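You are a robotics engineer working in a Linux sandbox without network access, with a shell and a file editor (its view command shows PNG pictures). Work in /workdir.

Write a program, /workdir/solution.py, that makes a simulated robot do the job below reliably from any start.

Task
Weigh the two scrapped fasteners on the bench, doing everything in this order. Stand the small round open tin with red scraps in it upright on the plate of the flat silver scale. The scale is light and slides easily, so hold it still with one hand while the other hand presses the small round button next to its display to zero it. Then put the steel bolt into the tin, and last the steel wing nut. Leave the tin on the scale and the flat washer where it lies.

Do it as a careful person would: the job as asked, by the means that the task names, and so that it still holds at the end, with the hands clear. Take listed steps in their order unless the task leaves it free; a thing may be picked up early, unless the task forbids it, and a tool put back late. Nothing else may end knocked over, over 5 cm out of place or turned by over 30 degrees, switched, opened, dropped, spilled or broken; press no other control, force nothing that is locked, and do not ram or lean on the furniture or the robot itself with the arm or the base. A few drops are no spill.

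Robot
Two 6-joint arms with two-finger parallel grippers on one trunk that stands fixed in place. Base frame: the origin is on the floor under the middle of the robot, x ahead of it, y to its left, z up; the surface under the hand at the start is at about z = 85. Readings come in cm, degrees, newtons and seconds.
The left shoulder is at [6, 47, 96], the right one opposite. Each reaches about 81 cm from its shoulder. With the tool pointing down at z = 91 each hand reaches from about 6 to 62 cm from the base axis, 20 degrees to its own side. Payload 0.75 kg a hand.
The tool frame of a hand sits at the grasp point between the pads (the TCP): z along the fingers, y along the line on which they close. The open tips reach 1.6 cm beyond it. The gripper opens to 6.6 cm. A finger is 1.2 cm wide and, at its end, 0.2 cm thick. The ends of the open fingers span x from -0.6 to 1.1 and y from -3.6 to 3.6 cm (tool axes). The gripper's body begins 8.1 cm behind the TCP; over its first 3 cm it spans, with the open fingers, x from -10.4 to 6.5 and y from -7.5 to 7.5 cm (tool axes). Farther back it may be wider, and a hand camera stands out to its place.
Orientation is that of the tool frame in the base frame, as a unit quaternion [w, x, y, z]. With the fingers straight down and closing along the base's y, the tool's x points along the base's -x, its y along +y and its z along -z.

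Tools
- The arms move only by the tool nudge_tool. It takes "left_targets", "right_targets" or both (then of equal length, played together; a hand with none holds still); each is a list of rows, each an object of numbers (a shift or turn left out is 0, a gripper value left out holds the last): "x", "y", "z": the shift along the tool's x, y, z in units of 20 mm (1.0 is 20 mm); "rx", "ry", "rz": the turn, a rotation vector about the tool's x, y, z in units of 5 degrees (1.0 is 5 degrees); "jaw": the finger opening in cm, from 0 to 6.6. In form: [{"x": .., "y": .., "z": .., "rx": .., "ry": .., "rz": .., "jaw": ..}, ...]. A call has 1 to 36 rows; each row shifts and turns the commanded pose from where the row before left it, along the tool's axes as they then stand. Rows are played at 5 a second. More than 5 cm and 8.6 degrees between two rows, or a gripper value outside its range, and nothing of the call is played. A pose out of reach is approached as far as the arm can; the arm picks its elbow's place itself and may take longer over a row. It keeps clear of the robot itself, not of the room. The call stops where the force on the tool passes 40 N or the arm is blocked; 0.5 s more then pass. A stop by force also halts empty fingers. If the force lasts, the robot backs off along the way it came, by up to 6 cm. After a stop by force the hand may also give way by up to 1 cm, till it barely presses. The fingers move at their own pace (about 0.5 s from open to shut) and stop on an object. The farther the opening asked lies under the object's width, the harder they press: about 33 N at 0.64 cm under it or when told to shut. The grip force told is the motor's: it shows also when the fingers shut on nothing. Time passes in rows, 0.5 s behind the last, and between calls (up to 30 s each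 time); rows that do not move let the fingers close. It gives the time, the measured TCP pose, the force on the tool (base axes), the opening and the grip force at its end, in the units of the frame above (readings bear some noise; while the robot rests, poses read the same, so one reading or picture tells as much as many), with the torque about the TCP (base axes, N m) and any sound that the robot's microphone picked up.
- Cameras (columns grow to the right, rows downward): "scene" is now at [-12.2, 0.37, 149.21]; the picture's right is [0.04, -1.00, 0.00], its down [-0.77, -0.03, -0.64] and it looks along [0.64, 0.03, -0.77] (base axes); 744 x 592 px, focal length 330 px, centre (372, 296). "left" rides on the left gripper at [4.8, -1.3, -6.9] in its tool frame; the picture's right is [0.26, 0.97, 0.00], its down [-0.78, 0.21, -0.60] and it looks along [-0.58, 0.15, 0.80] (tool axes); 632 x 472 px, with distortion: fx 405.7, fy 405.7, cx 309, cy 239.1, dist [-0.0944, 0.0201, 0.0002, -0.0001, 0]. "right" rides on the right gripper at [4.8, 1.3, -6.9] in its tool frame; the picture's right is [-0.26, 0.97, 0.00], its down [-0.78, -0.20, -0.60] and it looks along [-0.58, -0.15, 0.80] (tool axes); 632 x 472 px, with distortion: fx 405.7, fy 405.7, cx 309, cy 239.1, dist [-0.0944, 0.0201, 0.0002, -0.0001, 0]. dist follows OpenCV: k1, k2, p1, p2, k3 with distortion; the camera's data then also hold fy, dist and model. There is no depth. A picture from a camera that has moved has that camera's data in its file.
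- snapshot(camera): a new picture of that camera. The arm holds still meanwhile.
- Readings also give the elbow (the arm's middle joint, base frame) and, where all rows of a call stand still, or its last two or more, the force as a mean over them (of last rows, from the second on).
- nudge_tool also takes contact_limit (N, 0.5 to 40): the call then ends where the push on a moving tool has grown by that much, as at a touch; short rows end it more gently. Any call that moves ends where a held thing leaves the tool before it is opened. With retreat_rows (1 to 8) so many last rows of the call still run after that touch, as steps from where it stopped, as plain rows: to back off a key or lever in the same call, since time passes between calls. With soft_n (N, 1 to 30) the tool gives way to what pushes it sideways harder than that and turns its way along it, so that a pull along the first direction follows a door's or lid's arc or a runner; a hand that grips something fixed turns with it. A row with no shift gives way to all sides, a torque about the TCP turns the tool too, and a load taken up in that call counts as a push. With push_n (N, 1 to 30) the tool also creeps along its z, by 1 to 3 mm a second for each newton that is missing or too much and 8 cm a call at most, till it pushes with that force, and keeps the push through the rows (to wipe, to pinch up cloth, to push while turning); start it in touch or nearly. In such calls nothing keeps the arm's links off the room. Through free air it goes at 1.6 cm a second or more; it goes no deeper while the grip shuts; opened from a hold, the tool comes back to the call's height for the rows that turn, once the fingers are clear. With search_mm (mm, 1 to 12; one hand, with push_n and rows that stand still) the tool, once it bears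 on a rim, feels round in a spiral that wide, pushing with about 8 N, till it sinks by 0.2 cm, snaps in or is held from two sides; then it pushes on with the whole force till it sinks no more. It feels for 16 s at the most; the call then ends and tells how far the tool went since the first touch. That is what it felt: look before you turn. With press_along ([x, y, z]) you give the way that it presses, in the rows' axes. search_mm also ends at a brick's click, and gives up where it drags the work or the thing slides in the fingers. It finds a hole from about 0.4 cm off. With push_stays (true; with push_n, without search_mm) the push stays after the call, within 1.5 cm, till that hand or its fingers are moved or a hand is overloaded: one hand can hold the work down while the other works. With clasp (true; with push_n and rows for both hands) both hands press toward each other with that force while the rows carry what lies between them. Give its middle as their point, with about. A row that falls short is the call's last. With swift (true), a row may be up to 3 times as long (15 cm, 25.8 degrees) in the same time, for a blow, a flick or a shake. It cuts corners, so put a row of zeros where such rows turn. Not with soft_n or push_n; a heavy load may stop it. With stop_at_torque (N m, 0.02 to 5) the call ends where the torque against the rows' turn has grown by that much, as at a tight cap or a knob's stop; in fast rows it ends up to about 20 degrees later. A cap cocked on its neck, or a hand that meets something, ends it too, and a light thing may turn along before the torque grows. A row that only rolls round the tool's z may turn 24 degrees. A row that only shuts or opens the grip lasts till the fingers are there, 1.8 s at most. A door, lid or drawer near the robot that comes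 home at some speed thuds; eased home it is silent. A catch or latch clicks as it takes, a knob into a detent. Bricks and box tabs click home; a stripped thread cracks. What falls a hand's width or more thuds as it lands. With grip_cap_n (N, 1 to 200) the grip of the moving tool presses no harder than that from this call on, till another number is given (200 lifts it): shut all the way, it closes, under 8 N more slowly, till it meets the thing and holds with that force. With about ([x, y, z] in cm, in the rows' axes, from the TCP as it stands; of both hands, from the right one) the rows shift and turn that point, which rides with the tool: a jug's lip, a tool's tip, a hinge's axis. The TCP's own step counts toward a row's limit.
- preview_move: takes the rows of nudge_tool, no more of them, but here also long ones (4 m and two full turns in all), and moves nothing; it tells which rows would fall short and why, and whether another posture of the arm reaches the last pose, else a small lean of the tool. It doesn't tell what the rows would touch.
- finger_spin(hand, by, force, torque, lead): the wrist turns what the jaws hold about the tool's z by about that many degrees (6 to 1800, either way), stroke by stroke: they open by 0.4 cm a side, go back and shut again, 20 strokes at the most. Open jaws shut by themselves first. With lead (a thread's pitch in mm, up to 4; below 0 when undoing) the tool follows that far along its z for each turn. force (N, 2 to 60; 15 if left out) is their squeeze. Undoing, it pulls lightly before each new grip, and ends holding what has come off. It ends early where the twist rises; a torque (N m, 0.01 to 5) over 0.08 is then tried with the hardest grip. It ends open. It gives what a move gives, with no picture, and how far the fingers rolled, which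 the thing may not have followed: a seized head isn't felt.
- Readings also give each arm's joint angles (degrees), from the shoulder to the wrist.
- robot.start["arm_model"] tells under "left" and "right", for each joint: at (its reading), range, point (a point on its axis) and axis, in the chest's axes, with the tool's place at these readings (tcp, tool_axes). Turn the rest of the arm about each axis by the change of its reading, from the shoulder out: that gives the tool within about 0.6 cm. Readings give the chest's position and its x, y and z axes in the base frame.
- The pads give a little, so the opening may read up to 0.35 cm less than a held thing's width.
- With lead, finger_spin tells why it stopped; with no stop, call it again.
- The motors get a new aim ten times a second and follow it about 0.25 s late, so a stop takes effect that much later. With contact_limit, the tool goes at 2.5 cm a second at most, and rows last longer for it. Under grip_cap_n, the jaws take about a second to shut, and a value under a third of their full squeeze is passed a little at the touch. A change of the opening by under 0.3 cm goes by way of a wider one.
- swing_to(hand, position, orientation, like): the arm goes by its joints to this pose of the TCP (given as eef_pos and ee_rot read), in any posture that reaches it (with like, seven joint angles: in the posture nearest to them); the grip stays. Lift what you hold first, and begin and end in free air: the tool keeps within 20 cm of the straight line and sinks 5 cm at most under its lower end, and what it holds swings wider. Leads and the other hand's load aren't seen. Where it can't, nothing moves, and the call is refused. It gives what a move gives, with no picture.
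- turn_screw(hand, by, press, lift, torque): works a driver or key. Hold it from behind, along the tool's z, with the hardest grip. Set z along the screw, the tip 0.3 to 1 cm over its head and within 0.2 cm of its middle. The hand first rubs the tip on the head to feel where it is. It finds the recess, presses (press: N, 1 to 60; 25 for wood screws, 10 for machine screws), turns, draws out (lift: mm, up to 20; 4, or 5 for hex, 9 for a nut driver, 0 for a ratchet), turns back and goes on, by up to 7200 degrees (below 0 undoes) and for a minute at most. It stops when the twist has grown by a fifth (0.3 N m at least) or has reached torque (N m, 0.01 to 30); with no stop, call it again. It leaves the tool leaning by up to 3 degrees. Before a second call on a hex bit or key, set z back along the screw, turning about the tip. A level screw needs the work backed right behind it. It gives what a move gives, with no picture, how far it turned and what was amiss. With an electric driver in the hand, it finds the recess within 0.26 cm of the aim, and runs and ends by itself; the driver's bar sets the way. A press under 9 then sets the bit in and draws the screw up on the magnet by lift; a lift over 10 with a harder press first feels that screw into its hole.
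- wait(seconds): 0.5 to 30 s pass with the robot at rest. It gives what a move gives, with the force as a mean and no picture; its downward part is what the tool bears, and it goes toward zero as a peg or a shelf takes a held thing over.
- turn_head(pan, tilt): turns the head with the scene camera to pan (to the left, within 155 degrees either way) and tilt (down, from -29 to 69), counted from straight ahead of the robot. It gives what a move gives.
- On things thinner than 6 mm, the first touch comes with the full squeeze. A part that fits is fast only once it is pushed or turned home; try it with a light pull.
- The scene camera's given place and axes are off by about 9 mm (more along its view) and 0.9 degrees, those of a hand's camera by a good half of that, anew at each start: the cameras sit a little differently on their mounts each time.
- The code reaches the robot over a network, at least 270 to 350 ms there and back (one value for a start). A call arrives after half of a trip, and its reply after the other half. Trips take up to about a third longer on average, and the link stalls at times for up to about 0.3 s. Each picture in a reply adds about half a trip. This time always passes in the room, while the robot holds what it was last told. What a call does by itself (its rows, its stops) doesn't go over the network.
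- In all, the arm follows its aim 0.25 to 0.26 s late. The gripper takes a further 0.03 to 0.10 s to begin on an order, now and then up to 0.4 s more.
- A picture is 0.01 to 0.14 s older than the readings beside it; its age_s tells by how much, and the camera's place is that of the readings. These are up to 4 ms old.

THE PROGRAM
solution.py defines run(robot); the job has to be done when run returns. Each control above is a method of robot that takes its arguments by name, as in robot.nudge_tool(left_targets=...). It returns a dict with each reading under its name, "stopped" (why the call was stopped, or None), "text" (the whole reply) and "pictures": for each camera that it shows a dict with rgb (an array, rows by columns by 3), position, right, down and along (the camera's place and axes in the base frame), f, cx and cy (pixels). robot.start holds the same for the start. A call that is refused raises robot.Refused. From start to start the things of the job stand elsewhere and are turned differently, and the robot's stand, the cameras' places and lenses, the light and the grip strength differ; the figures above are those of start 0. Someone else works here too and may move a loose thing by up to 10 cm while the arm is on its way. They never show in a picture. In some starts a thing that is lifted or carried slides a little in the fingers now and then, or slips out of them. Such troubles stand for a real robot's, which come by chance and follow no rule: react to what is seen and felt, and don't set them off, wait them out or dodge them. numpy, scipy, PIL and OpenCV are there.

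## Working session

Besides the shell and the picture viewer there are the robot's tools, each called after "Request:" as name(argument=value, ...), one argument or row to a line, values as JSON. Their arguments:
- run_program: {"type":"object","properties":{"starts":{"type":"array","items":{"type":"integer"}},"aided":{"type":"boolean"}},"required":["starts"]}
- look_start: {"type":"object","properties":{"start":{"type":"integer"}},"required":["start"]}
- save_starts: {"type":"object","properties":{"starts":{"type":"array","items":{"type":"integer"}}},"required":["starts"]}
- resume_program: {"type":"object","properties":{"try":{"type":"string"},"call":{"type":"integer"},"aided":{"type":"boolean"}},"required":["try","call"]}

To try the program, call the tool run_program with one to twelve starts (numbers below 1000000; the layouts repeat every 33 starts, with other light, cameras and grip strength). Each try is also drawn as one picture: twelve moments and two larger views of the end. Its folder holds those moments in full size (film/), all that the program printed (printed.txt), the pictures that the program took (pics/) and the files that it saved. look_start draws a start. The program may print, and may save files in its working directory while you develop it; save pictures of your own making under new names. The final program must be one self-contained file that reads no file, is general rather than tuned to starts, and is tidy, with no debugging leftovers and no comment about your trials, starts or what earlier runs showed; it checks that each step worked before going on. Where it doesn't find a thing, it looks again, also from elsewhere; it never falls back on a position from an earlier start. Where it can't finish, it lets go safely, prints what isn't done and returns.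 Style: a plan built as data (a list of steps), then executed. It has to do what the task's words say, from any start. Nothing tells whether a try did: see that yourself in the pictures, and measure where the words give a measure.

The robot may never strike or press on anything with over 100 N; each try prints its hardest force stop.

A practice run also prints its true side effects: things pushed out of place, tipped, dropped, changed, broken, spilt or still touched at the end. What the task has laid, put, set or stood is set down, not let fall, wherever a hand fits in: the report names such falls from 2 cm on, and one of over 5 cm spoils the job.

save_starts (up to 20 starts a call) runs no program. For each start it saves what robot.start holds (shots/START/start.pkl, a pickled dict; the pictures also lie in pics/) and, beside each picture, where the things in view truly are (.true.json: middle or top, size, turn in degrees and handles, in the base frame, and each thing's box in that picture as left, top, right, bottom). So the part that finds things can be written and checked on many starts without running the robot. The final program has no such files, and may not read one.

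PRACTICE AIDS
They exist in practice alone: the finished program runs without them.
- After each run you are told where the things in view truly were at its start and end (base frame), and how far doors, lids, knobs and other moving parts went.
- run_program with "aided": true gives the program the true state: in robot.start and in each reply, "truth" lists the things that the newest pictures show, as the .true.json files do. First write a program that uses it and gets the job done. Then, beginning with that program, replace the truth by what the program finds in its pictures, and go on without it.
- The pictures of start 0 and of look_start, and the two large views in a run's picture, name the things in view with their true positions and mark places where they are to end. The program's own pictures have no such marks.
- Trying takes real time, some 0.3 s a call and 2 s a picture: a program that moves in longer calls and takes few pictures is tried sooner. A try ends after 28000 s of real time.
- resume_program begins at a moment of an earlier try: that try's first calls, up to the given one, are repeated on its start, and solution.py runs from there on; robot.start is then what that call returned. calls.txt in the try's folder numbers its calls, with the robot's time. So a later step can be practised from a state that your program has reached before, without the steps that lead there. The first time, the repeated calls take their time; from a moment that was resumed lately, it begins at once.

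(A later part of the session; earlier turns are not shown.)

View /tmp/check1054.png

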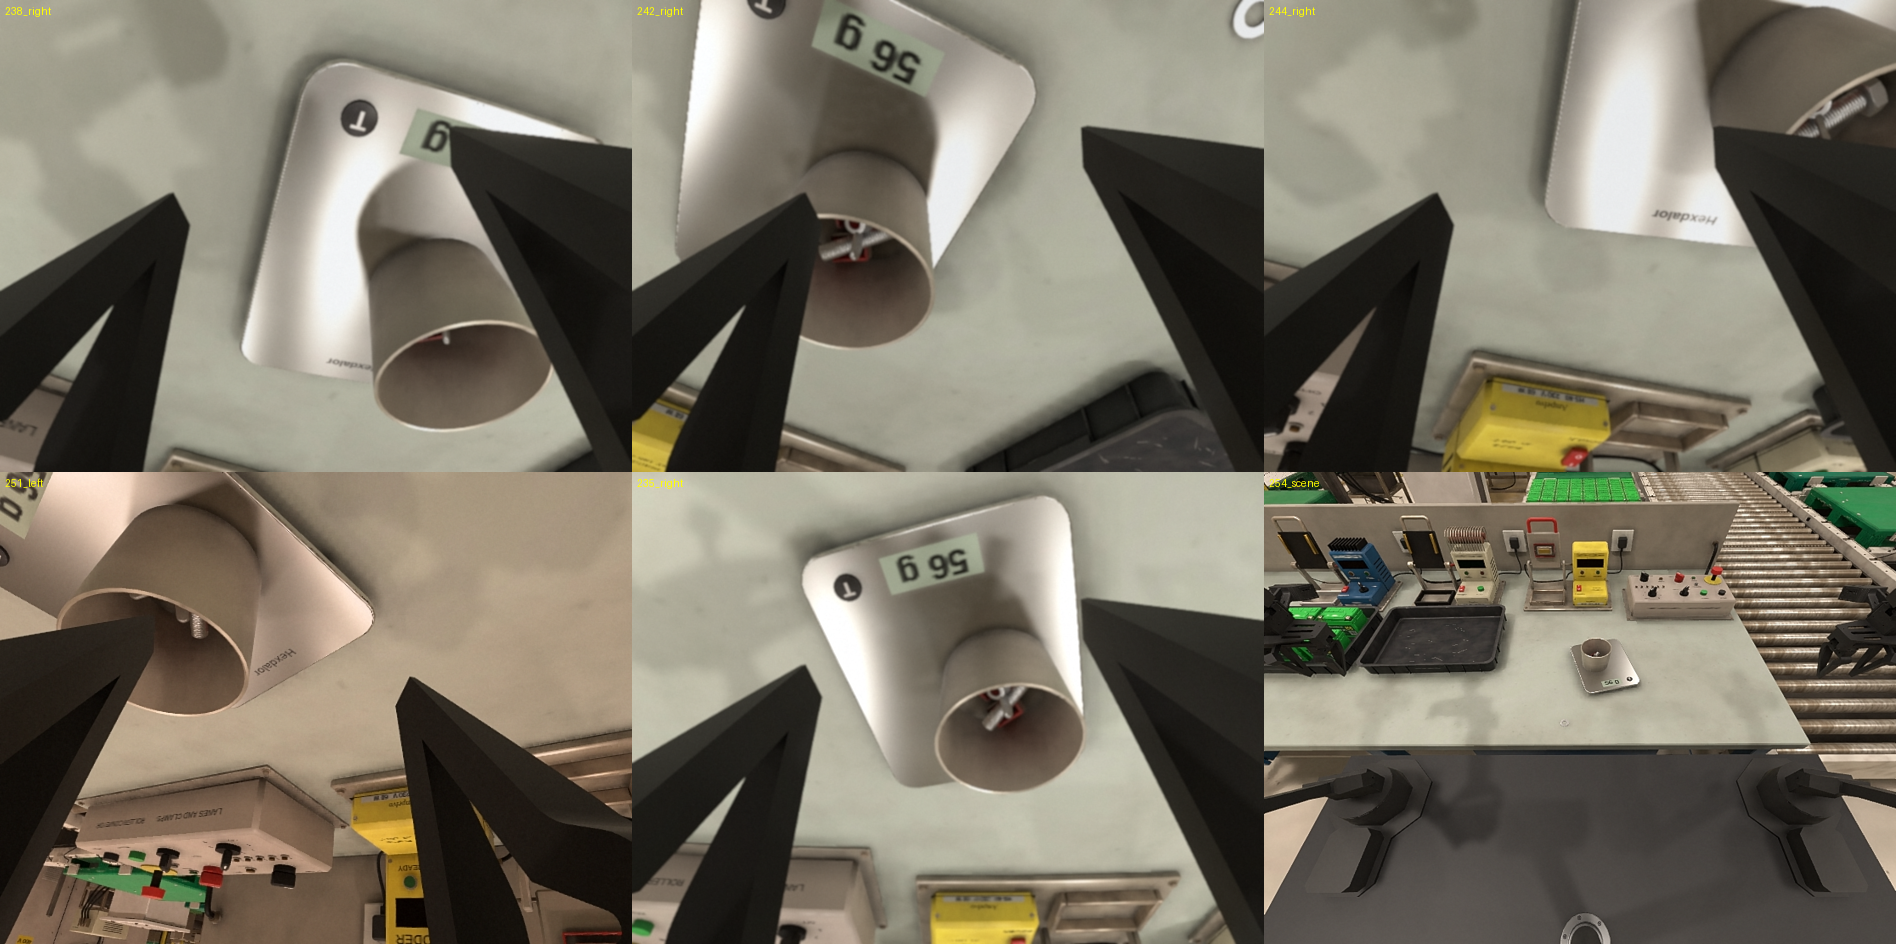

